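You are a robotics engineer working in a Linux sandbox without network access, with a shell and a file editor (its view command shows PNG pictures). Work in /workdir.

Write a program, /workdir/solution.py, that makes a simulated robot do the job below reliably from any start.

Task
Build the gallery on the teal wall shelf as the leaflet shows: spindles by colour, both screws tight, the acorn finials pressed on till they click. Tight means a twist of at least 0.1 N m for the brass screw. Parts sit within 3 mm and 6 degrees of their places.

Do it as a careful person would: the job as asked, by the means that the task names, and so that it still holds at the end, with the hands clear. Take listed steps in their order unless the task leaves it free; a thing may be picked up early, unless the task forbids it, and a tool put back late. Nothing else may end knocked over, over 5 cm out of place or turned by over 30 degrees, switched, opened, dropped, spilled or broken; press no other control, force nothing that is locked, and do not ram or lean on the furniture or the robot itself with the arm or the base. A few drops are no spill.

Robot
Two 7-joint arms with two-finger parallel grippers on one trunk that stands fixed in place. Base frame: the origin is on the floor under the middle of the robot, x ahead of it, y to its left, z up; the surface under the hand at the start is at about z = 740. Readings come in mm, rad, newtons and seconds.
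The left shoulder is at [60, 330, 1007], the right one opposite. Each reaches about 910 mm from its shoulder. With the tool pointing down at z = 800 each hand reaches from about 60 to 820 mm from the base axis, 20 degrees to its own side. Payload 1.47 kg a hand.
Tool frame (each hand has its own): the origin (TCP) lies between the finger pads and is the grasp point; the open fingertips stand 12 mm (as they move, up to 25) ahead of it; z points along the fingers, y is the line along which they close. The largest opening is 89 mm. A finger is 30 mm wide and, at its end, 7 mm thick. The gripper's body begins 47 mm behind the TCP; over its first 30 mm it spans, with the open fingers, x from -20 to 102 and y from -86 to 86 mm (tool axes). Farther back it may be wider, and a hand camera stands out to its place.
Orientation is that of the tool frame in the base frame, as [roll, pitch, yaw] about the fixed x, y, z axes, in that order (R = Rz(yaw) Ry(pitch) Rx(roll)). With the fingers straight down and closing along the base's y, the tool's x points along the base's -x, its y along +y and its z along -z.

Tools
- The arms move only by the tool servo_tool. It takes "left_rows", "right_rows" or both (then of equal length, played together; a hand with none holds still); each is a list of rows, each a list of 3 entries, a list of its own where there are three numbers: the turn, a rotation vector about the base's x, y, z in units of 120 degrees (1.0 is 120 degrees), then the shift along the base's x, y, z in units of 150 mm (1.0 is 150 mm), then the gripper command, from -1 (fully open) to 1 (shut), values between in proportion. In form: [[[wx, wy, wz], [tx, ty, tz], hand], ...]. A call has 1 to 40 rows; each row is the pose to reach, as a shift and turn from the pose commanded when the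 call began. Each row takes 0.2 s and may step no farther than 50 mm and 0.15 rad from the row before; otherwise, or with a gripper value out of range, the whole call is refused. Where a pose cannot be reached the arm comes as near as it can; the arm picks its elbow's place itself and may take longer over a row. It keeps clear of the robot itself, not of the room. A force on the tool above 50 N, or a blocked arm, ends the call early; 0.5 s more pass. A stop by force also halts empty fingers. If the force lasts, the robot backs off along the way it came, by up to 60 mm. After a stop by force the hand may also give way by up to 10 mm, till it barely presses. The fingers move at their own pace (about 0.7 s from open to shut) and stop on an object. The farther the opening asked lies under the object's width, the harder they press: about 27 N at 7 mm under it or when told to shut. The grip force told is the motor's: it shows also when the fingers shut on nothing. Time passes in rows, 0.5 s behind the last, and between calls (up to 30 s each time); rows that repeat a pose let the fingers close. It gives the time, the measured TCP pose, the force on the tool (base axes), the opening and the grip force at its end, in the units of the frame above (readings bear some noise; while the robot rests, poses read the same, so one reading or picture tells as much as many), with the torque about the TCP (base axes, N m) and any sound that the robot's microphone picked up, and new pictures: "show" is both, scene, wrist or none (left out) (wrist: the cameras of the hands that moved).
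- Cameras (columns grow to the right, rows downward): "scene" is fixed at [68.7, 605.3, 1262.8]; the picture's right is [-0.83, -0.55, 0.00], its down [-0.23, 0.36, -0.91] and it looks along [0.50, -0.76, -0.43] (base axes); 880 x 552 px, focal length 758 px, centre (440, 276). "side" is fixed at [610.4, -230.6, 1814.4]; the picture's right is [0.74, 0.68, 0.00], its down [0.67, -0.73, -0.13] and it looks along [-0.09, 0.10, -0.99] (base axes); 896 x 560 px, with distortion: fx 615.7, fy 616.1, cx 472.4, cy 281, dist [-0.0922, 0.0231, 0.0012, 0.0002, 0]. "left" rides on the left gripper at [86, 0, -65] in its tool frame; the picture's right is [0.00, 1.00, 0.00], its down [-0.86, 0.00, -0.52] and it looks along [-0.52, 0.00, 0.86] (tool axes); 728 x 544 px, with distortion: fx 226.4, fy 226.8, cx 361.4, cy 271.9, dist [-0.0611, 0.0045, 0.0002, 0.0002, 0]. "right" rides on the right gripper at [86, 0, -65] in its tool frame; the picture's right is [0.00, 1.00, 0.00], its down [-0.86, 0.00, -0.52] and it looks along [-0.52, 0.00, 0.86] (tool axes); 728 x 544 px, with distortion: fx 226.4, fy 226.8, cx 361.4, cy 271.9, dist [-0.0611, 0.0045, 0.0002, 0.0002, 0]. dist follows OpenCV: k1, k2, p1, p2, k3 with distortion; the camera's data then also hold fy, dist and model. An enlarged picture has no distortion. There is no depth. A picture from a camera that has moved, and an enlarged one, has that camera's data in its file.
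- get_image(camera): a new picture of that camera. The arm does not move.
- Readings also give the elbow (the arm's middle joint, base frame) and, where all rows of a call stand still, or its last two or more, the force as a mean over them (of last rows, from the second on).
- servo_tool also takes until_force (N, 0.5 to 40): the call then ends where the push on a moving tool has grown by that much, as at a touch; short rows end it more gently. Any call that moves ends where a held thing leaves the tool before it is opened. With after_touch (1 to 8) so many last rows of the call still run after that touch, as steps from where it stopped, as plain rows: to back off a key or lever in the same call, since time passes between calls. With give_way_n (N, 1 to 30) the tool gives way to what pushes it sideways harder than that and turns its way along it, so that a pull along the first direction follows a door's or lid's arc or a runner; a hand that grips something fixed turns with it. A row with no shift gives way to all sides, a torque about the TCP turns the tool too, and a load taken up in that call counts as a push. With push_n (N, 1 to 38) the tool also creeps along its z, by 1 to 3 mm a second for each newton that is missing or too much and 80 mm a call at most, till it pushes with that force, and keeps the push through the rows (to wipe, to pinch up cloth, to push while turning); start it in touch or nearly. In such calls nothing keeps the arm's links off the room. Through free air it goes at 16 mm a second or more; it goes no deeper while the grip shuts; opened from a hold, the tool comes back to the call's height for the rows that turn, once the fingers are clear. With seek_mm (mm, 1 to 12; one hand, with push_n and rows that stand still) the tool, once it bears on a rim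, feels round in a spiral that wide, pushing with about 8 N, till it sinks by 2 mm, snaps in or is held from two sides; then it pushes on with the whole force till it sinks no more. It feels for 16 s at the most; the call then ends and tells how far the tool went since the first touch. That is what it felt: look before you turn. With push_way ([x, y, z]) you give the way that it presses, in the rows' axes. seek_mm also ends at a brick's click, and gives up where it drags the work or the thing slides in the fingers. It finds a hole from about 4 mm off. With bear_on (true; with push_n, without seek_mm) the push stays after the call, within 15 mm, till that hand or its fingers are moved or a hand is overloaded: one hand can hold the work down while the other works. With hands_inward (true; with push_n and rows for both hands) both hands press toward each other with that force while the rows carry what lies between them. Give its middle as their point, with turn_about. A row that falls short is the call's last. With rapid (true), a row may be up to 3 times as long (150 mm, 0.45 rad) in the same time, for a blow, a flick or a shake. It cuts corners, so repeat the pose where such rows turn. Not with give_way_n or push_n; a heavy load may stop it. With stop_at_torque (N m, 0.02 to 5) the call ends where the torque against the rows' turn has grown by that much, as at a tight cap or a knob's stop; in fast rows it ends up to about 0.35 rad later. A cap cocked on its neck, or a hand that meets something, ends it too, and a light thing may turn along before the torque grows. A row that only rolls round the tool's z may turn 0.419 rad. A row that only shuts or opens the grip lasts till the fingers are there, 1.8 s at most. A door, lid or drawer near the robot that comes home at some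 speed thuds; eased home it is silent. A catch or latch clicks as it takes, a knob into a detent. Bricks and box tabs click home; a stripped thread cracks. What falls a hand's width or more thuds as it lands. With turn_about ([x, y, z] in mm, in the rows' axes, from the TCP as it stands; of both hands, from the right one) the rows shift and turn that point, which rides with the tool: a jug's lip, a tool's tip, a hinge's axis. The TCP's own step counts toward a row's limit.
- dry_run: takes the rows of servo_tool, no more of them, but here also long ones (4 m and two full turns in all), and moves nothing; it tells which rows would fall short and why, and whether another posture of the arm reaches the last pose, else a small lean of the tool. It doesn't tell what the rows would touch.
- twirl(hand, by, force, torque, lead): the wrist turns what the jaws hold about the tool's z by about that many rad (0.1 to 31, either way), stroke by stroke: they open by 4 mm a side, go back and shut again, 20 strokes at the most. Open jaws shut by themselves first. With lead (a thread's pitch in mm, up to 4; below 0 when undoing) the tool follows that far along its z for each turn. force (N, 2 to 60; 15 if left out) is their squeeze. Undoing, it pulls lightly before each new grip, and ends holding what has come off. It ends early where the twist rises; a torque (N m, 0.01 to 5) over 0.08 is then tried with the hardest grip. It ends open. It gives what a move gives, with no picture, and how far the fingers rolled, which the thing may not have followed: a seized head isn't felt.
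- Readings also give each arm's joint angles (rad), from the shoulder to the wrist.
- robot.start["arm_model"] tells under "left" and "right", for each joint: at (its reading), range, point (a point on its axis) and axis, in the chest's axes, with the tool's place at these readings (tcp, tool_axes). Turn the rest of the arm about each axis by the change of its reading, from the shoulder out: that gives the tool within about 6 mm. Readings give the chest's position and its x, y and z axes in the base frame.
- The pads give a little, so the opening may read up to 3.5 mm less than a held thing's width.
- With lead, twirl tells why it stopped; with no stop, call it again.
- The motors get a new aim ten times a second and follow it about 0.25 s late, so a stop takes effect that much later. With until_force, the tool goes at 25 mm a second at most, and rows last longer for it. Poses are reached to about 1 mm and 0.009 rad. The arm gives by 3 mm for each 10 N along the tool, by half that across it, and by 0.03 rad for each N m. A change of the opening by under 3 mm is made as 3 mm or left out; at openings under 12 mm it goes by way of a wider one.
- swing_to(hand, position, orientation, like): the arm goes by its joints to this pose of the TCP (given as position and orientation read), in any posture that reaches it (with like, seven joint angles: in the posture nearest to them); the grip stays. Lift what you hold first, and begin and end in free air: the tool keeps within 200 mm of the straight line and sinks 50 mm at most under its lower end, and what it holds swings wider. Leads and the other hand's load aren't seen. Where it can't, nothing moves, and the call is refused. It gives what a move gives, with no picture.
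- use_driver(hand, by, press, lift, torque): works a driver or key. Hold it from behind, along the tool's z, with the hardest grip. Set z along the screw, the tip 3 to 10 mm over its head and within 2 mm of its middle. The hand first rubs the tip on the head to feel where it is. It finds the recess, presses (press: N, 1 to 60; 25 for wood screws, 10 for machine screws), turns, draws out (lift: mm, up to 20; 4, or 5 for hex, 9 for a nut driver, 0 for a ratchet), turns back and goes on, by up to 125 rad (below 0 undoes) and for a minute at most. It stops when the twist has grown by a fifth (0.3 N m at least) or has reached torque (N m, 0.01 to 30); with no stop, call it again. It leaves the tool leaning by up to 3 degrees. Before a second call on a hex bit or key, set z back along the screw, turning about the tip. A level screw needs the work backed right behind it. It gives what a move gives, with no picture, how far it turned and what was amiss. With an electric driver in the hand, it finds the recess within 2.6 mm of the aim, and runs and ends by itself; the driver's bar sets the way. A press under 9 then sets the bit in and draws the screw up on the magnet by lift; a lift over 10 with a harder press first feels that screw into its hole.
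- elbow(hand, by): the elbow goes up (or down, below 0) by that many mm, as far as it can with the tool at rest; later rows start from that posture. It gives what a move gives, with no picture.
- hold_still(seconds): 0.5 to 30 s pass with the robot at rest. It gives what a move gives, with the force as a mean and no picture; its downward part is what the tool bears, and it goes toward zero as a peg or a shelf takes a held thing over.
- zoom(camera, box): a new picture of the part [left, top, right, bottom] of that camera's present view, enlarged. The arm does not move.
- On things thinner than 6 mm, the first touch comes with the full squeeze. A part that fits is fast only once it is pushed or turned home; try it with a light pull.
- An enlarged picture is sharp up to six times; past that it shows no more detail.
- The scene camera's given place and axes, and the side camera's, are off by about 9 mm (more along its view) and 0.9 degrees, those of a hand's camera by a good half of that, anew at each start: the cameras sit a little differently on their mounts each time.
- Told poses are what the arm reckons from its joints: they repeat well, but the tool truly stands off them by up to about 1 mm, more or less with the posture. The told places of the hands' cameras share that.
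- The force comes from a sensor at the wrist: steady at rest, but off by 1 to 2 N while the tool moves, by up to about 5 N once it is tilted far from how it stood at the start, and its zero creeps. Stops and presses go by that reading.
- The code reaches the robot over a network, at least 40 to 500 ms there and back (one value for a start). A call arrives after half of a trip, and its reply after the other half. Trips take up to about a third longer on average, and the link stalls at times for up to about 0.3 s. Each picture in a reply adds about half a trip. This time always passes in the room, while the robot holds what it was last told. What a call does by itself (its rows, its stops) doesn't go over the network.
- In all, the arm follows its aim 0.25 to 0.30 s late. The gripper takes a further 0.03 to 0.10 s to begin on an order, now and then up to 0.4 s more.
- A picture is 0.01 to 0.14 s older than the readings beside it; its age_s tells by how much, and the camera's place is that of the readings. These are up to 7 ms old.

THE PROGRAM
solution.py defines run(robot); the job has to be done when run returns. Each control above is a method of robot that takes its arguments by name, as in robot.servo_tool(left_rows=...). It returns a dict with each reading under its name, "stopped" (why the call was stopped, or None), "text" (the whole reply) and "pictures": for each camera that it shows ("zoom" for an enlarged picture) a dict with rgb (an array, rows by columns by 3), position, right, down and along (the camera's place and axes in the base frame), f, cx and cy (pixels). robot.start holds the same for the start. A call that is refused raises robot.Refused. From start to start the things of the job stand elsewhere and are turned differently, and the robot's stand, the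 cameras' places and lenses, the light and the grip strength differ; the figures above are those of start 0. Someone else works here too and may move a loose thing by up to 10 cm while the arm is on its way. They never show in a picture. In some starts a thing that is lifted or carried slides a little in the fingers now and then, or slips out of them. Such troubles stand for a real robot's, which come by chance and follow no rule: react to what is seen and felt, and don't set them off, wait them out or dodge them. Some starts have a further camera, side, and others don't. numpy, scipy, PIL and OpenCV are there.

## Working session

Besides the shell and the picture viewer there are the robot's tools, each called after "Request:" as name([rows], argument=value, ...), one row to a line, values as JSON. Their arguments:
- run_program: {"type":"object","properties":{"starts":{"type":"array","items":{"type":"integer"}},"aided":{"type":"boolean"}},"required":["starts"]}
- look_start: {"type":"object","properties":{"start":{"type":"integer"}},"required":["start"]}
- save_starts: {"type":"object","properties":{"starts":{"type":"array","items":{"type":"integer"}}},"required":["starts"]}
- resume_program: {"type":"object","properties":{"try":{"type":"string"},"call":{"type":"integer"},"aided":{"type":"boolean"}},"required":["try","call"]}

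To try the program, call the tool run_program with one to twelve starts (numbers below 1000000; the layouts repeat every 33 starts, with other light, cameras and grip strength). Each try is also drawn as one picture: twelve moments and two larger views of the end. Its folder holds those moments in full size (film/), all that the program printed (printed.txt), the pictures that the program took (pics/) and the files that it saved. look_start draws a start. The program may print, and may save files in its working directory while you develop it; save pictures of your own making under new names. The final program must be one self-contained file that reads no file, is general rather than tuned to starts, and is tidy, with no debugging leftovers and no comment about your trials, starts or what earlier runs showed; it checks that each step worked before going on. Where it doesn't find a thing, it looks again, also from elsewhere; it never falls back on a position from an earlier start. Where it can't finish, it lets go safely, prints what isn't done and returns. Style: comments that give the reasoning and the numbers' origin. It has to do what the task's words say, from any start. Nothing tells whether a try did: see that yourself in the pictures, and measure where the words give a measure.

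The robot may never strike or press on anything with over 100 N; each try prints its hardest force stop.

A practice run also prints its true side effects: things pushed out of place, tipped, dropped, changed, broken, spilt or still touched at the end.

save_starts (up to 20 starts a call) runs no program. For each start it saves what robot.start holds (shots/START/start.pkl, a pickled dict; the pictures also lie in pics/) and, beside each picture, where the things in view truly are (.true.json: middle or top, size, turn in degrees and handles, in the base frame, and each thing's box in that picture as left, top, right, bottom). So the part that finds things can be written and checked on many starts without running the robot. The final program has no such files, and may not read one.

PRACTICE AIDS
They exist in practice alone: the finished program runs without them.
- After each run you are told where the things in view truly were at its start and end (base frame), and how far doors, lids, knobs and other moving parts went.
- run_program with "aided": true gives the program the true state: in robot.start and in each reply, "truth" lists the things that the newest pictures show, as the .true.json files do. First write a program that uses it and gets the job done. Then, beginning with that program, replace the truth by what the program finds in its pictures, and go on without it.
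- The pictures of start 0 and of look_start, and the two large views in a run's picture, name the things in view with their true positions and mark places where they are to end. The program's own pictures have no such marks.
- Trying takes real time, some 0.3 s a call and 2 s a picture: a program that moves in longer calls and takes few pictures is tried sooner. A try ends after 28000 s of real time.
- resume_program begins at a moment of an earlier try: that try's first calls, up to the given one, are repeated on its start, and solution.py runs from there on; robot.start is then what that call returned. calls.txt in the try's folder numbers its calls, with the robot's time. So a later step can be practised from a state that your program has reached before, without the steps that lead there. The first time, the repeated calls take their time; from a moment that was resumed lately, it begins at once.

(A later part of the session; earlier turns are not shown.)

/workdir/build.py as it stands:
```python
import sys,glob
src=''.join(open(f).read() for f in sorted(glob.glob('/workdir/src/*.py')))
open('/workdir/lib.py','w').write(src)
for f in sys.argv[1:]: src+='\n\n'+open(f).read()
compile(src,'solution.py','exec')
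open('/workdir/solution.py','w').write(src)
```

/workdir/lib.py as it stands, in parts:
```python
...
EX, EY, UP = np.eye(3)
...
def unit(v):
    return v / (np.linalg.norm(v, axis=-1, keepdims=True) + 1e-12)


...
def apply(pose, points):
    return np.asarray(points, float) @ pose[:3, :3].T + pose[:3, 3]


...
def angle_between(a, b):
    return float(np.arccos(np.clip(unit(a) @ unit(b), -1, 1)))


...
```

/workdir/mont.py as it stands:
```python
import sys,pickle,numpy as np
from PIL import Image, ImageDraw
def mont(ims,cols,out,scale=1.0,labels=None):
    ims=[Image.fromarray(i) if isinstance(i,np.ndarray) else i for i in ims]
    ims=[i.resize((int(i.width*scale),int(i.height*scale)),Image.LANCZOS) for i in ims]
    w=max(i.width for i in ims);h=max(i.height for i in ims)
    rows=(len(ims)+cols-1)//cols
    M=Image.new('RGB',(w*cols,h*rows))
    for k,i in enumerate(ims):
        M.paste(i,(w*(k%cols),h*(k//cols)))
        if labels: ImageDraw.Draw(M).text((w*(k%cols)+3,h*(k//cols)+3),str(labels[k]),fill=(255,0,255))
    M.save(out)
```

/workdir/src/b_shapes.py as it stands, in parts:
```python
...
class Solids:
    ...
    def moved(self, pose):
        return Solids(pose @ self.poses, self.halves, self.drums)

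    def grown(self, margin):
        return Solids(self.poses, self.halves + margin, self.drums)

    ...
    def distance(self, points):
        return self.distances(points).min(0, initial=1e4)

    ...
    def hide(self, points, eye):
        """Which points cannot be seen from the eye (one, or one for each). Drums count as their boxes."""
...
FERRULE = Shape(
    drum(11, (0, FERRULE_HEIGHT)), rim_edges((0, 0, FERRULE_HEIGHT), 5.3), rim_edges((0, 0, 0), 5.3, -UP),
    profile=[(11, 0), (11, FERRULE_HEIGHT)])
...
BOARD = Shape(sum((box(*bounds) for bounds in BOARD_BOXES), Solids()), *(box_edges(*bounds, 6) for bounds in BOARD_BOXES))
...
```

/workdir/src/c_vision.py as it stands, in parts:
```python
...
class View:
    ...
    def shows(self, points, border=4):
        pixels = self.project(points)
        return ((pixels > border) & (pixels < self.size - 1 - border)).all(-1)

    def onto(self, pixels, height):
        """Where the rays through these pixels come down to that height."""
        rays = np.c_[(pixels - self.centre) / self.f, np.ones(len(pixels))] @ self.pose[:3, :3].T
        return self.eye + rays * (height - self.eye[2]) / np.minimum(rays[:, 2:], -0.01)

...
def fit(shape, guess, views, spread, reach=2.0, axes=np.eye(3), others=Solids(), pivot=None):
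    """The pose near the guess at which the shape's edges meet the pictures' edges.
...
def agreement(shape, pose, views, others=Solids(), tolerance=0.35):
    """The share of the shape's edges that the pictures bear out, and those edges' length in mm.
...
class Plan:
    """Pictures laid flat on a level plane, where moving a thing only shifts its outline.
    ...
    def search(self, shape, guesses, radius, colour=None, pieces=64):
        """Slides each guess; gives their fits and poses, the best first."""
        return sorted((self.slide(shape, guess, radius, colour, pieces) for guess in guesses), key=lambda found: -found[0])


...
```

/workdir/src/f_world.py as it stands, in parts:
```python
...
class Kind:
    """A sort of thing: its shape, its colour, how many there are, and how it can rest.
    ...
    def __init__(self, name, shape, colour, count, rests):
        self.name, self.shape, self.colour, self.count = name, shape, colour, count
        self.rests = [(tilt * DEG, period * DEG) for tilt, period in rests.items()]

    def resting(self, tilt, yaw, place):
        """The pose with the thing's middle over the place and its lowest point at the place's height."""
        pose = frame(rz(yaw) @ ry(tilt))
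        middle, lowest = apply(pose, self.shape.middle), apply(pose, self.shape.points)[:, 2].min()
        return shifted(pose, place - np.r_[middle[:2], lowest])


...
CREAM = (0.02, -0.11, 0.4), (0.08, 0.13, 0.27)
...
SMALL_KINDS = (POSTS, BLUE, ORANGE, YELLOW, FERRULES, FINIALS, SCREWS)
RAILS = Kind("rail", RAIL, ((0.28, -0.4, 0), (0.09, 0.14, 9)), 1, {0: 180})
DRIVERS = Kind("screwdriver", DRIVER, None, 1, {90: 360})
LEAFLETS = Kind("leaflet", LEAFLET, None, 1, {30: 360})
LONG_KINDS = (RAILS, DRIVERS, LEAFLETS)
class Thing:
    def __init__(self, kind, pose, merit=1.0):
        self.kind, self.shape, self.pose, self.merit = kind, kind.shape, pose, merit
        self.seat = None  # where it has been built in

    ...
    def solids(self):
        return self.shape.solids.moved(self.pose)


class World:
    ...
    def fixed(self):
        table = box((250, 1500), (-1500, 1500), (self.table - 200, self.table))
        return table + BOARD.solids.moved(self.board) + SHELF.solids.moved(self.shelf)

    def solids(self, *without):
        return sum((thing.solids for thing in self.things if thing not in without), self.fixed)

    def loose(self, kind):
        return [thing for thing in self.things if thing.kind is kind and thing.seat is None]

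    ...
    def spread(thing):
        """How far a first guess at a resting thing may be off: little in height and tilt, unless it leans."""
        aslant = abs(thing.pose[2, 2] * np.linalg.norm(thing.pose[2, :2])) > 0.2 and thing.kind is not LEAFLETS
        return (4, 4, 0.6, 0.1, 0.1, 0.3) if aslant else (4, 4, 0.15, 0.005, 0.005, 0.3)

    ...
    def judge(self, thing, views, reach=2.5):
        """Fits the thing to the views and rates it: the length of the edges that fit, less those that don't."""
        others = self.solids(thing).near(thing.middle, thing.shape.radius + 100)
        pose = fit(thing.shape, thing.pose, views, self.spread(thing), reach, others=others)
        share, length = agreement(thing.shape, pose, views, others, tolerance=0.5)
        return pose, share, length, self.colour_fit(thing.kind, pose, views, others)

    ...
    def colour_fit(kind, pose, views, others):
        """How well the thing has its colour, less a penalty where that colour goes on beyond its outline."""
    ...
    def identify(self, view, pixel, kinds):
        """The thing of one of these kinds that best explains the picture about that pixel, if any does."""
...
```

```bash
cd /workdir && cat src/e_calib.py src/f_world.py
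```

```text
# ---------------------------------------------------------------------------------------------
# Finding the shelf and calibrating on it
# ---------------------------------------------------------------------------------------------

TEAL = (-0.73, 0.07, 0.0), (0.25, 0.2, 1.5)


def unknown_ground(top=TABLE_GUESS + 120):
    """Stands in for the table and all that is on it while nothing has been seen yet."""
    return box((250, 1500), (-1500, 1500), (top - 200, top))


def find_shelf(view):
    """A first pose of the shelf: the largest teal patch, then the best place for its edges there."""
    height = TABLE_GUESS + BOARD_THICKNESS + SHELF_HEIGHT
    plan = Plan([view], (view.eye[0] + 100, view.eye[1], height), 500, 4)
    patches = blobs(plan.likeness(TEAL) > 0.2)
    if not patches or len(patches[0]) * plan.step ** 2 < 15000:  # its top face is 35000 square mm
        return None
    (x, y), (a, b), angle = cv2.minAreaRect(plan.grid[tuple(patches[0].T)][:, :2].astype(np.float32))
    plan = Plan([view], (x, y, height), 290, 1.5)
    guesses = [frame(rz(angle * DEG + (a > b) * np.pi / 2 + flip + twist), (x, y, height)) @ frame(origin=(-32, 0, 0))
               for flip in (0, np.pi) for twist in np.arange(-6, 6.1, 1) * DEG]
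    score, pose = plan.search(SHELF, guesses, 60, pieces=200)[0]
    return pose if score > 0.25 else None


def leaning_pose(arm, tip, back, solids):
    """The most upright pose, and its posture, whose z axis points at `tip` from `back` mm away."""
    yaw = azimuth(tip - arm.shoulder)
    for tilt in np.arange(0, 41, 5) * DEG:
        axes = tool_axes(yaw, tilt)
        pose = frame(axes, tip - back * axes[:, 2])
        q, _ = arm.posture(pose)
        if q is not None and q[3] > STRETCHED + 0.3 and arm.link_room(q, solids) > 0:
            return pose, q
    raise Trouble(f"the shelf is out of the {arm.name} hand's reach")


def fingertip_height(pose, opening):
    """The height of the fingers' lowest point."""
    sideways = (FINGER_HALF_WIDTH - FINGER_CORNER) * abs(pose[2, 0]) + (opening / 2 + 7) * abs(pose[2, 1])
    return pose[2, 3] + (finger_tip(opening) - FINGER_CORNER) * pose[2, 2] - FINGER_CORNER - sideways


def sightings(views, shelf):
    """For each view that shows the shelf well: the view, points of the shelf's edges, and their pixels."""
    pivot, found = shelf[:3, 3], []
    guesses = [turned(shelf, twist * UP, pivot) @ frame(origin=(0, 0, lift))
               for twist in np.arange(-3, 3.1, 1) * DEG for lift in (-7, 0, 7)]
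    for view in views:
        _, pose = Plan([view], pivot, 270, 1.2).search(SHELF, guesses, 35, pieces=200)[0]
        for reach in (4, 2):
            pose = fit(SHELF, pose, [view], (10, 10, 10, 0.03, 0.03, 0.03), reach)
        share, length = agreement(SHELF, pose, [view])
        if share > 0.6 and length > 400:
            points = view.outline(SHELF, pose)[0][::5]
            found.append((view, apply(inverse(pose), points), view.project(points)))
    return found


def solve_mount(rolled, others, shelf):
    """Fits the camera's correction and the shelf's place to sightings of the shelf.

    The `rolled` ones differ by a roll of the hand only, so they share the arm's error. They leave
    two things open: the camera's place along the tool, which the shelf's given height settles, and
    its turn about the tool, which the `others` settle; each of those has an error of its own.
    """
    mount, pivot = rolled[0][0].mount, shelf[:3, 3]
    spread = np.r_[6, 6, 6, 0.012, 0.012, 0.012, 20, 20, 0.05, np.tile([0.7, 0.7, 0.7, 0.002, 0.002, 0.002], len(others))]

    def misfit(state):
        x = state * spread
        mount.correction = frame(turn(x[3:6]), x[:3])
        errors = np.vstack([np.zeros((len(rolled), 6)), x[9:].reshape(-1, 6)])
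        pose, parts = placed(x), [state]
        for (view, points, pixels), error in zip(rolled + others, errors):
            seen = view.project(apply(shifted(turned(pose, error[3:], view.eye), error[:3]), points))
            parts.append((seen - pixels).ravel() * 4 / np.sqrt(len(points)))  # a whole fit is good to 1/4 px
        return np.concatenate(parts)

    def placed(x):
        return shifted(turned(shelf, x[8] * UP, pivot), np.r_[x[6:8], 0])

    state = least_squares(misfit, np.zeros(len(spread))).x
    if np.sum(misfit(state) ** 2) > 400:
        raise Trouble("the calibration does not fit its own pictures")
    return placed(state * spread)


def calibrate(arm, shelf):
    """Calibrates a hand's camera on the shelf and gives the shelf's pose as this arm reckons it.

    Rolling the last joint alone swings the camera round the tool's axis and leaves the rest of the
    arm, and so its error, as it is. A touch with the fingertips adds the height.
    """
    ground = unknown_ground(shelf[2, 3] + 75)
    nearer_end = np.sign((arm.shoulder - shelf[:3, 3]) @ shelf[:3, 1])
    _, q = leaning_pose(arm, apply(shelf, (10, 66 * nearer_end, 0)), 150, ground)
    rolls, views = [-2.3, -0.77, 0.77, 2.3], []
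    for roll in rolls[::1 if arm.joints[6] < 0 else -1]:
        q = np.r_[q[:6], roll]
        pose = arm.forward(q)[0]
        arm.swing(pose, q) if views else arm.travel(pose, q, ground, margin=5)
        views.append(arm.look(apply(shelf, SHELF.points * (1.3, 1.15, 1))))
    rolled = sightings(views, shelf)
    if len(rolled) < 3:
        raise Trouble("the shelf was not seen well enough to calibrate on it")
    shelf = solve_mount(rolled, [], shelf)

    # Between the holes and the backboard the top face is flat, and no loose part can stand there.
    arm.grip = 20.0
    pose, q = leaning_pose(arm, apply(shelf, (28, 66 * nearer_end, 0)), 25, Solids())
    pose = shifted(pose, (shelf[2, 3] - fingertip_height(pose, arm.grip)) * UP)
    high, q = arm.raised(pose, q, pose[2, 3] + 110)
    arm.travel(high, q, ground, margin=5)
    arm.move(shifted(pose, 14 * UP))
    if not arm.line(shifted(pose, -14 * UP), 3, until_force=3):
        raise Trouble("the fingertips did not find the shelf's top")
    shelf = shifted(shelf, (fingertip_height(arm.pose, arm.opening) - shelf[2, 3]) * UP)
    arm.grip = FULL_OPENING
    arm.move(high)

    views = []
    for end in (-0.6 * nearer_end, nearer_end):
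        arm.look_from_above(apply(shelf, (-20, 150 * end, 0)), 270, ground)
        views.append(arm.look(apply(shelf, SHELF.points * (1.2, 1.1, 1))))
    return solve_mount(rolled, sightings(views, shelf), shelf)


# ---------------------------------------------------------------------------------------------
# What is where
# ---------------------------------------------------------------------------------------------

class Kind:
    """A sort of thing: its shape, its colour, how many there are, and how it can rest.

    `rests` gives in degrees each tilt, and the turn about the vertical after which it looks the same again.
    """

    def __init__(self, name, shape, colour, count, rests):
        self.name, self.shape, self.colour, self.count = name, shape, colour, count
        self.rests = [(tilt * DEG, period * DEG) for tilt, period in rests.items()]

    def resting(self, tilt, yaw, place):
        """The pose with the thing's middle over the place and its lowest point at the place's height."""
        pose = frame(rz(yaw) @ ry(tilt))
        middle, lowest = apply(pose, self.shape.middle), apply(pose, self.shape.points)[:, 2].min()
        return shifted(pose, place - np.r_[middle[:2], lowest])


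# Colours are log tones after the white balance, as a middle and a spread, read off the parts under
# many lights. The ferrule also rests aslant on the board's edge.
CREAM = (0.02, -0.11, 0.4), (0.08, 0.13, 0.27)
FERRULES = Kind("ferrule", FERRULE, ((-0.02, 0.04, 0.4), (0.1, 0.15, 0.2)), 5, {0: 1, 90: 180, 37: 360})
POSTS = Kind("post", POST, CREAM, 2, {0: 90, 90: 360})
FINIALS = Kind("finial", FINIAL, CREAM, 2, {0: 1, 95: 360, 68: 360, 122: 360})
SCREWS = Kind("screw", SCREW, ((0.22, -1.0, 0), (0.17, 0.52, 9)), 2, {0: 1, 83: 360, 60: 360, 106: 360})
BLUE = Kind("blue spindle", SPINDLE, ((-0.12, 0.32, 0), (0.17, 0.19, 9)), 2, {0: 1, 90: 360})
ORANGE = Kind("orange spindle", SPINDLE, ((0.52, -0.35, 0), (0.16, 0.15, 9)), 2, {0: 1, 90: 360})
YELLOW = Kind("yellow spindle", SPINDLE, ((0.2, -0.92, 0), (0.13, 0.4, 9)), 1, {0: 1, 90: 360})
SMALL_KINDS = (POSTS, BLUE, ORANGE, YELLOW, FERRULES, FINIALS, SCREWS)
RAILS = Kind("rail", RAIL, ((0.28, -0.4, 0), (0.09, 0.14, 9)), 1, {0: 180})
DRIVERS = Kind("screwdriver", DRIVER, None, 1, {90: 360})
LEAFLETS = Kind("leaflet", LEAFLET, None, 1, {30: 360})
LONG_KINDS = (RAILS, DRIVERS, LEAFLETS)


class Thing:
    def __init__(self, kind, pose, merit=1.0):
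        self.kind, self.shape, self.pose, self.merit = kind, kind.shape, pose, merit
        self.seat = None  # where it has been built in

    @property
    def middle(self):
        return apply(self.pose, self.shape.middle)

    @property
    def solids(self):
        return self.shape.solids.moved(self.pose)


class World:
    """The table, the board, the shelf and the things about them, as far as the pictures have shown them."""

    def __init__(self, shelf):
        self.shelf, self.board, self.things = shelf, None, []
        self.board_top = shelf[2, 3] - SHELF_HEIGHT
        self.table = self.board_top - BOARD_THICKNESS

    @property
    def fixed(self):
        table = box((250, 1500), (-1500, 1500), (self.table - 200, self.table))
        return table + BOARD.solids.moved(self.board) + SHELF.solids.moved(self.shelf)

    def solids(self, *without):
        return sum((thing.solids for thing in self.things if thing not in without), self.fixed)

    def loose(self, kind):
        return [thing for thing in self.things if thing.kind is kind and thing.seat is None]

    def beyond_board(self, point):
        """How far outside the board's edge the point lies; below 0 over the board."""
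        return float((np.abs(apply(inverse(self.board), point)[:2]) - BOARD.high[:2]).max())

    def floors(self, kind, tilt, point):
        """The heights on which a thing with its middle about there could rest at that tilt."""
        beyond, slack = self.beyond_board(point), 0.7 * kind.shape.radius
        if abs(np.sin(2 * tilt)) > 0.4:  # aslant: leaning on the board's edge, its lower end on the table
            return [self.table] if -slack < beyond < 2 * slack else []
        floors = [self.table] * (beyond > -slack) + [self.board_top] * (beyond < slack)
        if tilt > 0 or kind.shape in (FERRULE, FINIAL):  # the others stand only in the holes of blocks and shelf
            fixed = self.fixed
            over = (np.abs(fixed.local(point[None])[:, 0, :2]) < fixed.halves[:, :2]).all(1)
            tops = (fixed.poses[:, 2, 3] + fixed.halves[:, 2])[over]
            floors += [top for top in tops if self.board_top + 5 < top < self.board_top + 30]
        return floors

    def can_rest(self, thing):
        """Whether the pose is a possible one: not inside the board, nor hanging in the air beside it."""
        points = apply(thing.pose, thing.shape.points)
        if points[:, 2].min() > self.table + 5:
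            return self.beyond_board(thing.middle) < 4
        gap = BOARD.solids.moved(self.board).distance(points).min()
        aslant = abs(thing.pose[2, 2] * np.linalg.norm(thing.pose[2, :2])) > 0.2
        return -3.5 < gap < (3.5 if aslant else np.inf)

    @staticmethod
    def spread(thing):
        """How far a first guess at a resting thing may be off: little in height and tilt, unless it leans."""
        aslant = abs(thing.pose[2, 2] * np.linalg.norm(thing.pose[2, :2])) > 0.2 and thing.kind is not LEAFLETS
        return (4, 4, 0.6, 0.1, 0.1, 0.3) if aslant else (4, 4, 0.15, 0.005, 0.005, 0.3)

    def find_board(self, views):
        centre = shifted(self.shelf, -SHELF_HEIGHT * UP)
        guesses = [centre @ frame(rz(yaw), (0, 0, -BOARD_THICKNESS)) for yaw in np.arange(-10, 10.1, 0.5) * DEG]
        _, pose = Plan(views, centre[:3, 3], 560, 3).search(BOARD, guesses, 100, pieces=200)[0]
        for reach in (5, 2):
            pose = fit(BOARD, pose, views, (5, 5, 0.01, 1e-4, 1e-4, 0.02), reach)
        if agreement(BOARD, pose, views, tolerance=1.5)[0] < 0.4:
            raise Trouble("the board was not seen")
        self.board = pose

    def judge(self, thing, views, reach=2.5):
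        """Fits the thing to the views and rates it: the length of the edges that fit, less those that don't."""
        others = self.solids(thing).near(thing.middle, thing.shape.radius + 100)
        pose = fit(thing.shape, thing.pose, views, self.spread(thing), reach, others=others)
        share, length = agreement(thing.shape, pose, views, others, tolerance=0.5)
        return pose, share, length, self.colour_fit(thing.kind, pose, views, others)

    @staticmethod
    def colour_fit(kind, pose, views, others):
        """How well the thing has its colour, less a penalty where that colour goes on beyond its outline."""
        if kind.colour is None:
            return 1.0
        core, fits = apply(pose, kind.shape.core), []
        for view in views:
            shown = core[view.shows(core) & ~(view.hand + others).hide(core, view.eye)]
            if len(shown) > 3:
                inside = likeness(sample(view.tone, view.project(shown)[None])[0], kind.colour)
                pixels = view.project(apply(pose, kind.shape.points))
                ways = rz(np.arange(32) * np.pi / 16)[:, :2, 0]
                halo = pixels[(pixels @ ways.T).argmax(0)] + 3 * view.scale(core[0]) * ways
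                halo = np.vstack([halo + share * (np.roll(halo, 1, 0) - halo) for share in (0, 0.25, 0.5, 0.75)])
                lengths = np.tile(np.linalg.norm(halo[:32] - np.roll(halo[:32], 1, 0), axis=1), 4)
                outside = np.average(likeness(sample(view.tone, halo[None])[0], kind.colour), weights=lengths)
                fits.append(np.percentile(inside, 65) - 2 * outside)
        return max(fits, default=0.0)

    def seeds(self, view, kind):
        """Pixels about which the picture has a patch of this kind's colour."""
        scale = view.f / (view.eye[2] - self.board_top)
        patch = cv2.GaussianBlur(likeness(view.tone, kind.colour), (0, 0), 3 * scale)
        peaks = (patch >= cv2.dilate(patch, np.ones((int(20 * scale),) * 2))) & (patch > 0.27)
        return np.argwhere(peaks)[:, ::-1].astype(float)

    def identify(self, view, pixel, kinds):
        """The thing of one of these kinds that best explains the picture about that pixel, if any does."""
        trials = []
        for kind in kinds:
            shape, radius = kind.shape, 0.8 * kind.shape.radius
            for tilt, period in kind.rests:
                rise = apply(kind.resting(tilt, 0, np.zeros(3)), shape.middle)[2]
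                for floor in self.floors(kind, tilt, view.onto(pixel[None], self.board_top + rise)[0]):
                    centre = view.onto(pixel[None], floor + rise)[0]
                    plan = Plan([view], centre, radius + 1.3 * shape.radius, 1.0)
                    if plan.strength.max((1, 2)).min() < 0.3:  # every part has clear edges in most directions
                        continue
                    first = kind.resting(tilt, 0, centre - rise * UP)
                    guesses = [turned(first, yaw * UP, centre) for yaw in np.arange(0, period, 4 / min(shape.radius, 30))]
                    found = [(score, Thing(kind, pose)) for score, pose in plan.search(shape, guesses, radius, kind.colour)]
                    found = [(score, thing) for score, thing in found[:12] if score > 0.15 and self.can_rest(thing)]
                    other_way = [f for f in found if f[1].pose[:2, 2] @ found[0][1].pose[:2, 2] < 0]
                    trials += found[:1] + other_way[:1]
        best = None
        for score, thing in sorted(trials, key=lambda trial: -trial[0])[:6]:
            thing.pose, share, length, colour = self.judge(thing, [view])
            thing.merit = max(share - 0.45, 0) * np.sqrt(length) * max(colour, 0) ** 0.7
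            thing.debug = score, share, length, colour
            if thing.merit > (0.5 if best is None else best.merit) and self.can_rest(thing):
                best = thing
        return best

    def find_small(self, views):
        """Adds the small things that the views show and that are not known yet."""
        seeds = []
        for view, kind in itertools.product(views, SMALL_KINDS):
            pixels = self.seeds(view, kind)
            for pixel, point in zip(pixels, view.onto(pixels, self.board_top)):
                seeds.append((angle_between(view.eye - point, UP), view, pixel, point, kind))
        tried = []
        for _, view, pixel, point, kind in sorted(seeds, key=lambda seed: seed[0]):  # steep sights first
            known = sum((thing.solids.grown(3) for thing in self.things), view.hand)
            if known.hide(point[None] - 5 * unit(view.eye - point), view.eye)[0]:
                continue
            if any(other is view and np.linalg.norm(point - place) < 8 for other, place in tried):
                continue
            tried.append((view, point))
            near = [seed[4] for seed in seeds if seed[1] is view and np.linalg.norm(seed[3] - point) < 12]
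            kinds = [k for k in SMALL_KINDS if k in near or (k in PALE and set(near) & set(PALE))]
            thing = self.identify(view, pixel, kinds)
            if thing is not None and all(other.solids.distance(thing.middle[None])[0] > 3 for other in self.things):
                self.things.append(thing)

    def find_long(self, kind, views, centre, radius):
        """Looks for one of the long things anywhere within the radius of that place."""
        floor = self.table if kind is LEAFLETS else self.board_top
        place = np.r_[centre[:2], floor]
        (tilt, period), = kind.rests
        yaws = np.arange(0, period, 3.5 / kind.shape.radius)
        if kind is LEAFLETS:  # it faces the robot, and the board's long edges must not pass for its foot
            plan = Plan(views, place, radius + kind.shape.radius, 2.5, BOARD.solids.moved(self.board).grown(8))
            yaws = yaws[yaws < np.pi / 2] - np.pi / 4
        else:
            plan = Plan(views, place + 16 * UP, radius + kind.shape.radius, 2.5)
        found = plan.search(kind.shape, [kind.resting(tilt, yaw, place) for yaw in yaws], radius, kind.colour)
        best = None
        for score, pose in found[:3]:
            thing = Thing(kind, pose)
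            thing.pose = self.judge(thing, views, 5)[0]
            thing.pose, share, length, colour = self.judge(thing, views)
            thing.merit = share
            thing.debug = score, share, length, colour
            if best is None or thing.merit > best.merit:
                best = thing
        self.things.append(best)


PALE = (POSTS, FERRULES, FINIALS)
```

```bash
cd /workdir && cat dev/hooks.py dev/survey.py dev/ld.py dev/t_det.py dev/t_m.py
```

```text
import pickle as _pk, time as _time
_LOG=open('log.txt','w',buffering=1);_N=[0];_CALLS=[0];_ROBOT=[None];_T=[0.];_TRUTH=[None]
np.set_printoptions(precision=2,suppress=True,linewidth=200)
def log(*a): print(f'[{_CALLS[0]:3d} {_T[0]:6.1f}]',*a,file=_LOG)
_vi=View.__init__
def _view_init(self,picture,arm):
    _vi(self,picture,arm);self.n=_N[0];_N[0]+=1
    pic={k:v for k,v in picture.items() if k!='rgb'}
    _pk.dump(dict(jpg=cv2.imencode('.webp',picture['rgb'],[cv2.IMWRITE_WEBP_QUALITY,101])[1],pic=pic,name=arm.name,tool=arm.told_pose,opening=arm.opening,correction=arm.mount.correction,offset=arm.mount.offset,gains=arm.mount.gains,truth=arm.reading.get('truth'),call=_CALLS[0]),open(f'v{self.n:03d}.pkl','wb'))
    log('view',self.n,arm.name,'f',round(self.f))
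View.__init__=_view_init
_call=Arm.call
def _logged_call(self,control,**a):
    _CALLS[0]+=1;c0=_time.process_time()
    try: r=_call(self,control,**a)
    except Trouble as e:
        log('  REFUSED',control,e);raise
    _T[0]=r['t'];_TRUTH[0]=r.get('truth',_TRUTH[0])
    if control!='zoom':
        R=self.told_pose
        rows=a.get(self.name+'_rows')
        extra=[l for l in r['text'].split('\n') if not l.startswith(('t:','left_','right_','chest','left joints','right joints','stopped'))]
        log('  ',self.name[0],control,len(rows) if rows else '',{k:v for k,v in a.items() if k not in('hand','position','orientation','like','left_rows','right_rows')} or '','p',self.pose[:3,3].round(1),'yaw %.0f tilt %.0f'%(azimuth(np.cross(R[:3,1],-UP))/DEG,np.arctan2(R[2,0],-R[2,2])/DEG),'w',self.opening,self.value('grasp_force'),'F',self.value('wrist_force'),'T',self.value('ft_torque'),'q',self.joints,(r['stopped'] or '')[:90],extra or '')
    return r
Arm.call=_logged_call
def run(robot):
    arms=[Arm(robot,n) for n in('left','right')];left,right=arms
    ground=unknown_ground()
    left.park(ground)
    right.look_from_above(np.array([520,-80,770.]),370,ground,yaws=np.array([-20,0,20,160,180,200])*DEG)
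    view=right.look_at(np.array([560,-80,770.]),420)
    shelf=find_shelf(view);log('shelf',shelf[:3,3],azimuth(shelf[:3,0]))
    tiles=lambda ys:[(x,y) for i,y in enumerate(ys) for x in ((-110,90) if i%2==0 else (90,-110))]
    for arm,ys in((right,(-70,-340)),(left,(70,340))):
        own=calibrate(arm,shelf);log('CAL',arm.name,own[:3,3],'%.4f'%azimuth(own[:3,0]),arm.mount.correction[:3,3],turn_between(np.eye(4),arm.mount.correction)*1e3)
        if arm is right: shelf=own
        arm.mount.offset=shelf[:3,3]-own[:3,3]
        for x,y in tiles(ys):
            c=apply(shelf,(x,y,-20));arm.look_from_above(c,340,ground,yaws=np.array([-20,0,20,160,180,200])*DEG);arm.look_at(c,175)
        _pk.dump(shelf,open(f'shelf.pkl','wb'))
        arm.park(ground)
import pickle,glob,types,cv2,numpy as np
import lib
from lib import *
np.set_printoptions(precision=2,suppress=True,linewidth=200)
@functools.lru_cache(None)
def gains_of(i,name): return white_balance(pickle.load(open(f'/workdir/shots/{i}/start.pkl','rb'))['pictures'][name]['rgb'])
def load(run,n):
    d=pickle.load(open(f'/workdir/runs/{run}/v{n:03d}.pkl','rb'))
    m=Mount(d['gains'] if 'gains' in d else gains_of(int(run.split('start')[1]),d['name']));m.correction,m.offset=d['correction'],d['offset']
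    arm=types.SimpleNamespace(mount=m,told_pose=d['tool'],opening=d['opening'])
    v=View(dict(d['pic'],rgb=cv2.imdecode(d['jpg'],1)),arm);v.truth=d['truth'];v.name=d['name'];v.n=n
    return v
def draw(v,items,im=None):
    im=v.rgb.copy() if im is None else im
    for it in items:
        shape,pose=it[:2];col=it[2] if len(it)>2 else (255,0,0)
        P,T,_=v.outline(shape,pose)
        for a,b in zip(v.project(P-T*.3),v.project(P+T*.3)): cv2.line(im,tuple((a*16).astype(int).tolist()),tuple((b*16).astype(int).tolist()),col,1,cv2.LINE_AA,4)
    return im
def shelf_of(run): return pickle.load(open(f'/workdir/runs/{run}/shelf.pkl','rb'))
SV=[7,8,9,10,17,18,19,20]
def mosaic(views,shelf,z,xr=(-260,300),yr=(-540,540),step=0.6):
    X,Y=np.meshgrid(np.arange(xr[1],xr[0],-step),np.arange(yr[1],yr[0],-step),indexing='ij')
    G=apply(shelf,np.stack([X,Y,0*X+z],-1));best=np.full(X.shape,1e9);out=np.zeros(X.shape+(3,),np.uint8)
    for v in views:
        d=np.linalg.norm((G-v.eye)[...,:2],axis=-1);px=v.project(G);d[~v.shows(G)|(px[...,1]>470)]+=1e9
        m=d<best;out[m]=sample(v.rgb,px)[m];best=np.minimum(best,d)
    return out
def gridded(im,xr,yr,step,every=50):
    im=im.copy()
    for x in range(-1000,1000,every):
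        r=int((xr[1]-x)/step)
        if 0<=r<im.shape[0]: im[r,::3]=(255,0,255);cv2.putText(im,str(x),(2,r-2),0,.4,(255,0,255))
        c=int((yr[1]-x)/step)
        if 0<=c<im.shape[1]: im[::3,c]=(255,0,255);cv2.putText(im,str(x),(c+2,12),0,.4,(255,0,255))
    return im
import sys,time
sys.path.insert(0,'/workdir/dev')
from ld import *
from mont import mont
NAMES={'china ferrule':'ferrule','square post':'post','brass screw':'screw','acorn finial':'finial','oak gallery rail':'rail'}
def report(w,truth,verbose=False):
    used=set();out=[]
    for t in truth:
        nm=NAMES.get(t['name'],t['name']);c=np.array(t['centre'])
        cand=sorted([x for x in w.things if np.linalg.norm(x.middle-c)<15],key=lambda x:np.linalg.norm(x.middle-c))
        if not cand: out.append(f'  MISS {nm} {c} tilt {t["tilt"]}');continue
        x=cand[0];used.add(id(x));tilt=np.degrees(np.arccos(x.pose[2,2]));dt=min(abs(tilt-t['tilt']),abs(180-tilt-t['tilt']))
        bad=x.kind.name!=nm or np.linalg.norm(x.middle-c)>5 or dt>8
        if bad or verbose or (x.merit<1.6 and nm!='rail'): out.append(f'  {"BAD " if bad else "ok  "} {nm} {c} tilt {t["tilt"]}: {x.kind.name} {x.middle-c} tilt {tilt:.0f} {np.array(x.debug)} m {x.merit:.1f}')
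    for x in w.things:
        if id(x) not in used: out.append(f'  extra {x.kind.name} {x.middle} tilt {np.degrees(np.arccos(x.pose[2,2])):.0f} {np.array(x.debug)} m {x.merit:.1f}')
    print('\n'.join(out))
if __name__=='__main__':
  for run in sys.argv[1:]:
    run=run if 'start' in run else '009_start'+run
    vs=[load(run,n) for n in SV];S=shelf_of(run);w=World(S);T=[time.time()]
    w.find_board(vs);T.append(time.time())
    for k in LONG_KINDS: w.find_long(k,vs,*((apply(S,(330,0,0)),200) if k is LEAFLETS else (apply(S,(0,0,0)),400)))
    T.append(time.time());w.find_small(vs);T.append(time.time())
    print(run,'board',(inverse(S)@w.board)[:3,3],'times',np.diff(T))
    report(w,vs[0].truth,len(sys.argv)==2)
    if len(sys.argv)==2: mont([draw(v,[(x.shape,x.pose) for x in w.things]+[(BOARD,w.board,(0,0,255))]) for v in vs],3,'pics/m.png',.9,SV)
import sys
sys.path.insert(0,'/workdir/dev')
from ld import *
from mont import mont
run=sys.argv[1];ns=[int(x) for x in sys.argv[2].split(',')];cols=int(sys.argv[3]) if len(sys.argv)>3 else 2;sc=float(sys.argv[4]) if len(sys.argv)>4 else 1
mont([load(run,n).rgb for n in ns],cols,'/workdir/pics/m.png',sc,ns)
```

```bash
cd /workdir && python3 - <<'EOF'
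s=open('src/f_world.py').read()
a=s.index('    def judge(self')
b=s.index('    @staticmethod\n    def colour_fit')
s=s[:a]+'''    def judge(self, thing, views, reach=2.5):
        """Fits the thing to the views and rates it by how much of its outline fits and by its colour."""
        others = self.solids(thing).near(thing.middle, thing.shape.radius + 100)
        thing.pose = fit(thing.shape, thing.pose, views, self.spread(thing), reach, others=others)
        thing.share, length = agreement(thing.shape, thing.pose, views, others, tolerance=0.5)
        colour = max(self.colour_fit(thing.kind, thing.pose, views, others), 0)
        thing.merit = max(thing.share - 0.45, 0) * np.sqrt(min(length, 150)) * colour ** 0.7
        thing.debug = thing.share, length, colour
        return thing

'''+s[b:]
a=s.index('        best = None\n        for score, thing in sorted(trials')
s=s[:a]+'''        judged = [self.judge(thing, [view]) for _, thing in sorted(trials, key=lambda trial: -trial[0])[:6]]
        return max(filter(self.can_rest, judged), key=lambda thing: thing.merit, default=None)

    def find_small(self, views, doubtful=()):
        """Adds the small things that the views show and that are not known for sure yet."""
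        seeds = []
        for view, kind in itertools.product(views, SMALL_KINDS):
            pixels = self.seeds(view, kind)
            for pixel, point in zip(pixels, view.onto(pixels, self.board_top)):
                seeds.append((angle_between(view.eye - point, UP), view, pixel, point, kind))
        tried, doubtful = [], list(doubtful)
        for _, view, pixel, point, kind in sorted(seeds, key=lambda seed: seed[0]):  # steep sights first
            known = sum((thing.solids.grown(3) for thing in self.things), view.hand)
            if known.hide(point[None] - 5 * unit(view.eye - point), view.eye)[0]:
                continue
            if any(other is view and np.linalg.norm(point - place) < 8 for other, place in tried):
                continue
            tried.append((view, point))
            near = {seed[4].colour for seed in seeds if seed[1] is view and np.linalg.norm(seed[3] - point) < 12}
            if near & {CREAM, WHITE}:  # the light can make either look like the other
                near |= {CREAM, WHITE}
            thing = self.identify(view, pixel, [k for k in SMALL_KINDS if k.colour in near])
            if thing is not None and thing.merit > POSSIBLE and self.has_room_for(thing):
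                (self.things if thing.merit > SURE else doubtful).append(thing)
        for thing in sorted(doubtful, key=lambda thing: -thing.merit):
            if sum(other.kind is thing.kind for other in self.things) < thing.kind.count and self.has_room_for(thing):
                self.things.append(thing)

    def has_room_for(self, thing):
        core = apply(thing.pose, thing.shape.core)
        return all((other.solids.distance(core) < 0).mean() < 0.15 for other in self.things)

    def find_long(self, kind, views, centre, radius):
        """Looks for one of the long things within the radius of that place; it replaces the one known."""
        floor = self.table if kind is LEAFLETS else self.board_top
        place = np.r_[centre[:2], floor]
        (tilt, period), = kind.rests
        yaws = np.arange(0, period, 3.5 / kind.shape.radius)
        if kind is LEAFLETS:  # it faces the robot, and the board's long edges must not pass for its foot
            plan = Plan(views, place, radius + kind.shape.radius, 2.5, BOARD.solids.moved(self.board).grown(8))
            yaws = yaws[yaws < np.pi / 2] - np.pi / 4
        else:
            plan = Plan(views, place + 16 * UP, radius + kind.shape.radius, 2.5)
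        found = plan.search(kind.shape, [kind.resting(tilt, yaw, place) for yaw in yaws], radius, kind.colour)
        old = self.loose(kind)
        self.things = [thing for thing in self.things if thing not in old]
        best = max((self.judge(self.judge(Thing(kind, pose), views, 5), views) for _, pose in found[:3]),
                   key=lambda thing: thing.share)
        self.things += [best] if best.share > 0.5 else old

    def in_sight(self, thing, view):
        """The share of the thing that lies in the picture with nothing known in front of it."""
        core = apply(thing.pose, thing.shape.core)
        core = core[self.fixed.distance(core) > 0]
        return float((view.shows(core, 12) & ~(view.hand + self.solids(thing)).hide(core, view.eye)).mean())

    def observe(self, views):
        """Checks the loose things that these views take in, and adds what is new in them."""
        doubtful = []
        for thing in [thing for thing in self.things if thing.seat is None]:
            sights = [self.in_sight(thing, view) for view in views]
            if thing.kind in LONG_KINDS:
                if max(sights) > 0.3 and self.judge(thing, views).share < 0.5:
                    self.find_long(thing.kind, views, thing.middle, NUDGE)
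            elif max(sights) > 0.85 and self.judge(thing, [views[np.argmax(sights)]], 4).merit < SURE:
                self.things.remove(thing)
                doubtful += [thing] * (thing.merit > POSSIBLE)
        self.find_small(views, doubtful)
'''
s=s.replace('''FERRULES = Kind("ferrule", FERRULE, ((-0.02, 0.04, 0.4), (0.1, 0.15, 0.2)), 5,''','''WHITE = (-0.02, 0.04, 0.4), (0.1, 0.15, 0.2)
FERRULES = Kind("ferrule", FERRULE, WHITE, 5,''')
s=s.replace('''LONG_KINDS = (RAILS, DRIVERS, LEAFLETS)
''','''LONG_KINDS = (RAILS, DRIVERS, LEAFLETS)
POSSIBLE, SURE = 0.5, 2.0  # merits: a part well seen rates 3 to 7, chance likenesses in wood and shadow under 1.5
NUDGE = 120.0  # someone else may move a thing by 100 mm
''')
s=s.replace('''    def __init__(self, kind, pose, merit=1.0):
        self.kind, self.shape, self.pose, self.merit = kind, kind.shape, pose, merit
''','''    def __init__(self, kind, pose):
        self.kind, self.shape, self.pose = kind, kind.shape, pose
        self.share = self.merit = 0.0  # how well the pictures bear it out
''')
open('src/f_world.py','w').write(s)
EOF
python3 build.py; (python3 dev/t_det.py 0 1 2 7 8 9 > /tmp/a.txt & python3 dev/t_det.py 10 11 12 14 15 18 > /tmp/b.txt; wait); cat /tmp/a.txt /tmp/b.txt | grep -v "extra finial.* m [3-9]"
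```

```text
009_start0 board [-22.78   0.13 -29.  ] times [ 0.5   3.42 32.18]
  extra screwdriver [ 670.17 -417.91  764.99] tilt 90 [  0.59 752.16   1.  ] m 1.8
  extra leaflet [ 830.31 -117.39  868.64] tilt 30 [  0.92 718.59   1.  ] m 5.8
009_start1 board [-22.5    0.23 -29.  ] times [ 0.6   3.78 29.31]
  ok   yellow spindle [615. 372. 796.] tilt 0: yellow spindle [-2.67 -0.18 -0.8 ] tilt 0 [  0.64 158.93   0.23] m 0.8
  extra screwdriver [ 823.52 -262.01  765.63] tilt 90 [  0.66 727.62   1.  ] m 2.6
  extra leaflet [954.13 -85.27 869.29] tilt 30 [   0.86 1065.17    1.  ] m 5.0
009_start2 board [-23.02   0.02 -29.  ] times [ 0.58  3.12 24.46]
  ok   yellow spindle [565. 372. 796.] tilt 0: yellow spindle [-2.2   0.55 -1.26] tilt 0 [  0.7  141.4    0.39] m 1.5
  extra screwdriver [ 773.74 -261.91  765.17] tilt 90 [  0.66 727.96   1.  ] m 2.6
  extra leaflet [984.76  80.8  868.92] tilt 30 [  1.  603.2   1. ] m 6.7
009_start7 board [-23.15  -0.3  -29.  ] times [ 0.5   4.02 29.28]
  ok   yellow spindle [565. 222. 796.] tilt 0: yellow spindle [-2.34 -0.44 -1.01] tilt 0 [  0.7  157.76   0.25] m 1.2
  extra screwdriver [ 773.3  -412.51  765.45] tilt 90 [  0.7  741.76   1.  ] m 3.1
  extra leaflet [943.41 -75.34 869.17] tilt 30 [   0.99 1028.46    1.  ] m 6.7
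009_start8 board [-22.84  -0.47 -29.01] times [ 0.52  3.34 24.4 ]
  ok   yellow spindle [515. 372. 796.] tilt 0: yellow spindle [-2.62 -3.47 -1.64] tilt 0 [  0.67 156.18   0.32] m 1.2
  extra screwdriver [ 722.72 -265.67  764.84] tilt 90 [  0.6 749.    1. ] m 1.8
  extra leaflet [899.2   67.28 868.51] tilt 30 [  0.96 665.31   1.  ] m 6.2
009_start9 board [-22.52  -0.17 -29.  ] times [ 0.58  3.56 22.63]
  ok   yellow spindle [515. 422. 796.] tilt 0: yellow spindle [-2.29 -2.97 -0.57] tilt 0 [  0.65 142.94   0.24] m 0.9
  MISS screw [ 620. -198.  762.] tilt 0
  extra screwdriver [ 724.07 -215.49  765.86] tilt 90 [  0.77 748.91   1.  ] m 3.9
  extra leaflet [908.39  33.66 869.55] tilt 30 [  1.   734.19   1.  ] m 6.7
009_start10 board [-22.95  -0.3  -29.01] times [ 0.54  3.56 20.09]
  ok   yellow spindle [565. 272. 796.] tilt 0: yellow spindle [-3.2  -3.5   0.06] tilt 0 [  0.67 155.93   0.39] m 1.4
  extra screwdriver [ 773.9  -367.17  766.48] tilt 90 [  0.78 710.22   1.  ] m 4.0
  extra leaflet [958.3  -98.94 870.1 ] tilt 30 [   0.76 1121.77    1.  ] m 3.8
009_start11 board [-22.76   0.03 -29.01] times [ 0.51  3.03 24.74]
  ok   yellow spindle [515. 222. 796.] tilt 0: yellow spindle [-1.02 -3.55 -1.53] tilt 0 [  0.67 125.81   0.32] m 1.1
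  ok   screw [ 664. -383.  753.] tilt 83: screw [ 0.64 -0.91  0.29] tilt 83 [ 0.73 97.13  0.4 ] m 1.5
  extra screwdriver [ 724.29 -415.06  764.86] tilt 90 [  0.77 710.42   1.  ] m 3.9
  extra leaflet [ 921.23 -185.98  868.59] tilt 30 [  1.   576.96   1.  ] m 6.7
009_start12 board [-23.17  -0.22 -29.  ] times [ 0.49  3.33 21.42]
  ok   yellow spindle [565. 322. 796.] tilt 0: yellow spindle [-1.53 -4.03 -1.14] tilt 0 [  0.7  131.04   0.3 ] m 1.2
  extra screwdriver [ 774.62 -315.03  765.3 ] tilt 90 [  0.78 749.25   1.  ] m 4.0
  extra leaflet [943.83 -94.12 869.12] tilt 30 [  0.88 727.94   1.  ] m 5.3
009_start14 board [-22.87  -0.05 -29.  ] times [ 0.5   3.68 27.21]
  ok   yellow spindle [515. 272. 796.] tilt 0: yellow spindle [ 0.23 -2.85 -1.13] tilt 0 [  0.67 120.78   0.28] m 1.0
  extra screwdriver [ 725.31 -364.28  765.31] tilt 90 [  0.68 745.4    1.  ] m 2.9
  extra leaflet [ 907.96 -138.95  869.12] tilt 30 [  0.91 644.68   1.  ] m 5.7
009_start15 board [-23.2   -0.54 -29.  ] times [ 0.58  4.02 29.72]
  BAD  post [802. 214. 751.] tilt 90: post [-5.9  -1.21 -0.52] tilt 90 [  0.7  366.39   0.62] m 2.2
  extra screwdriver [ 721.82 -312.47  764.6 ] tilt 90 [  0.72 732.83   1.  ] m 3.3
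  extra leaflet [ 876.26 -109.25  868.44] tilt 31 [   0.82 1039.3     1.  ] m 4.6
009_start18 board [-23.26  -0.26 -29.  ] times [ 0.56  3.68 18.58]
  BAD  yellow spindle [615. 222. 796.] tilt 0: yellow spindle [-4.77 -2.58 -1.51] tilt 0 [  0.61 151.89   0.32] m 0.9
  ok   screw [ 755. -418.  753.] tilt 83: screw [-2.7  -0.97  0.31] tilt 83 [ 0.72 90.07  0.33] m 1.2
  extra screwdriver [ 820.79 -416.85  764.92] tilt 90 [  0.66 727.37   1.  ] m 2.6
  extra leaflet [ 994.61 -216.21  868.54] tilt 30 [  0.77 896.82   1.  ] m 3.9
```

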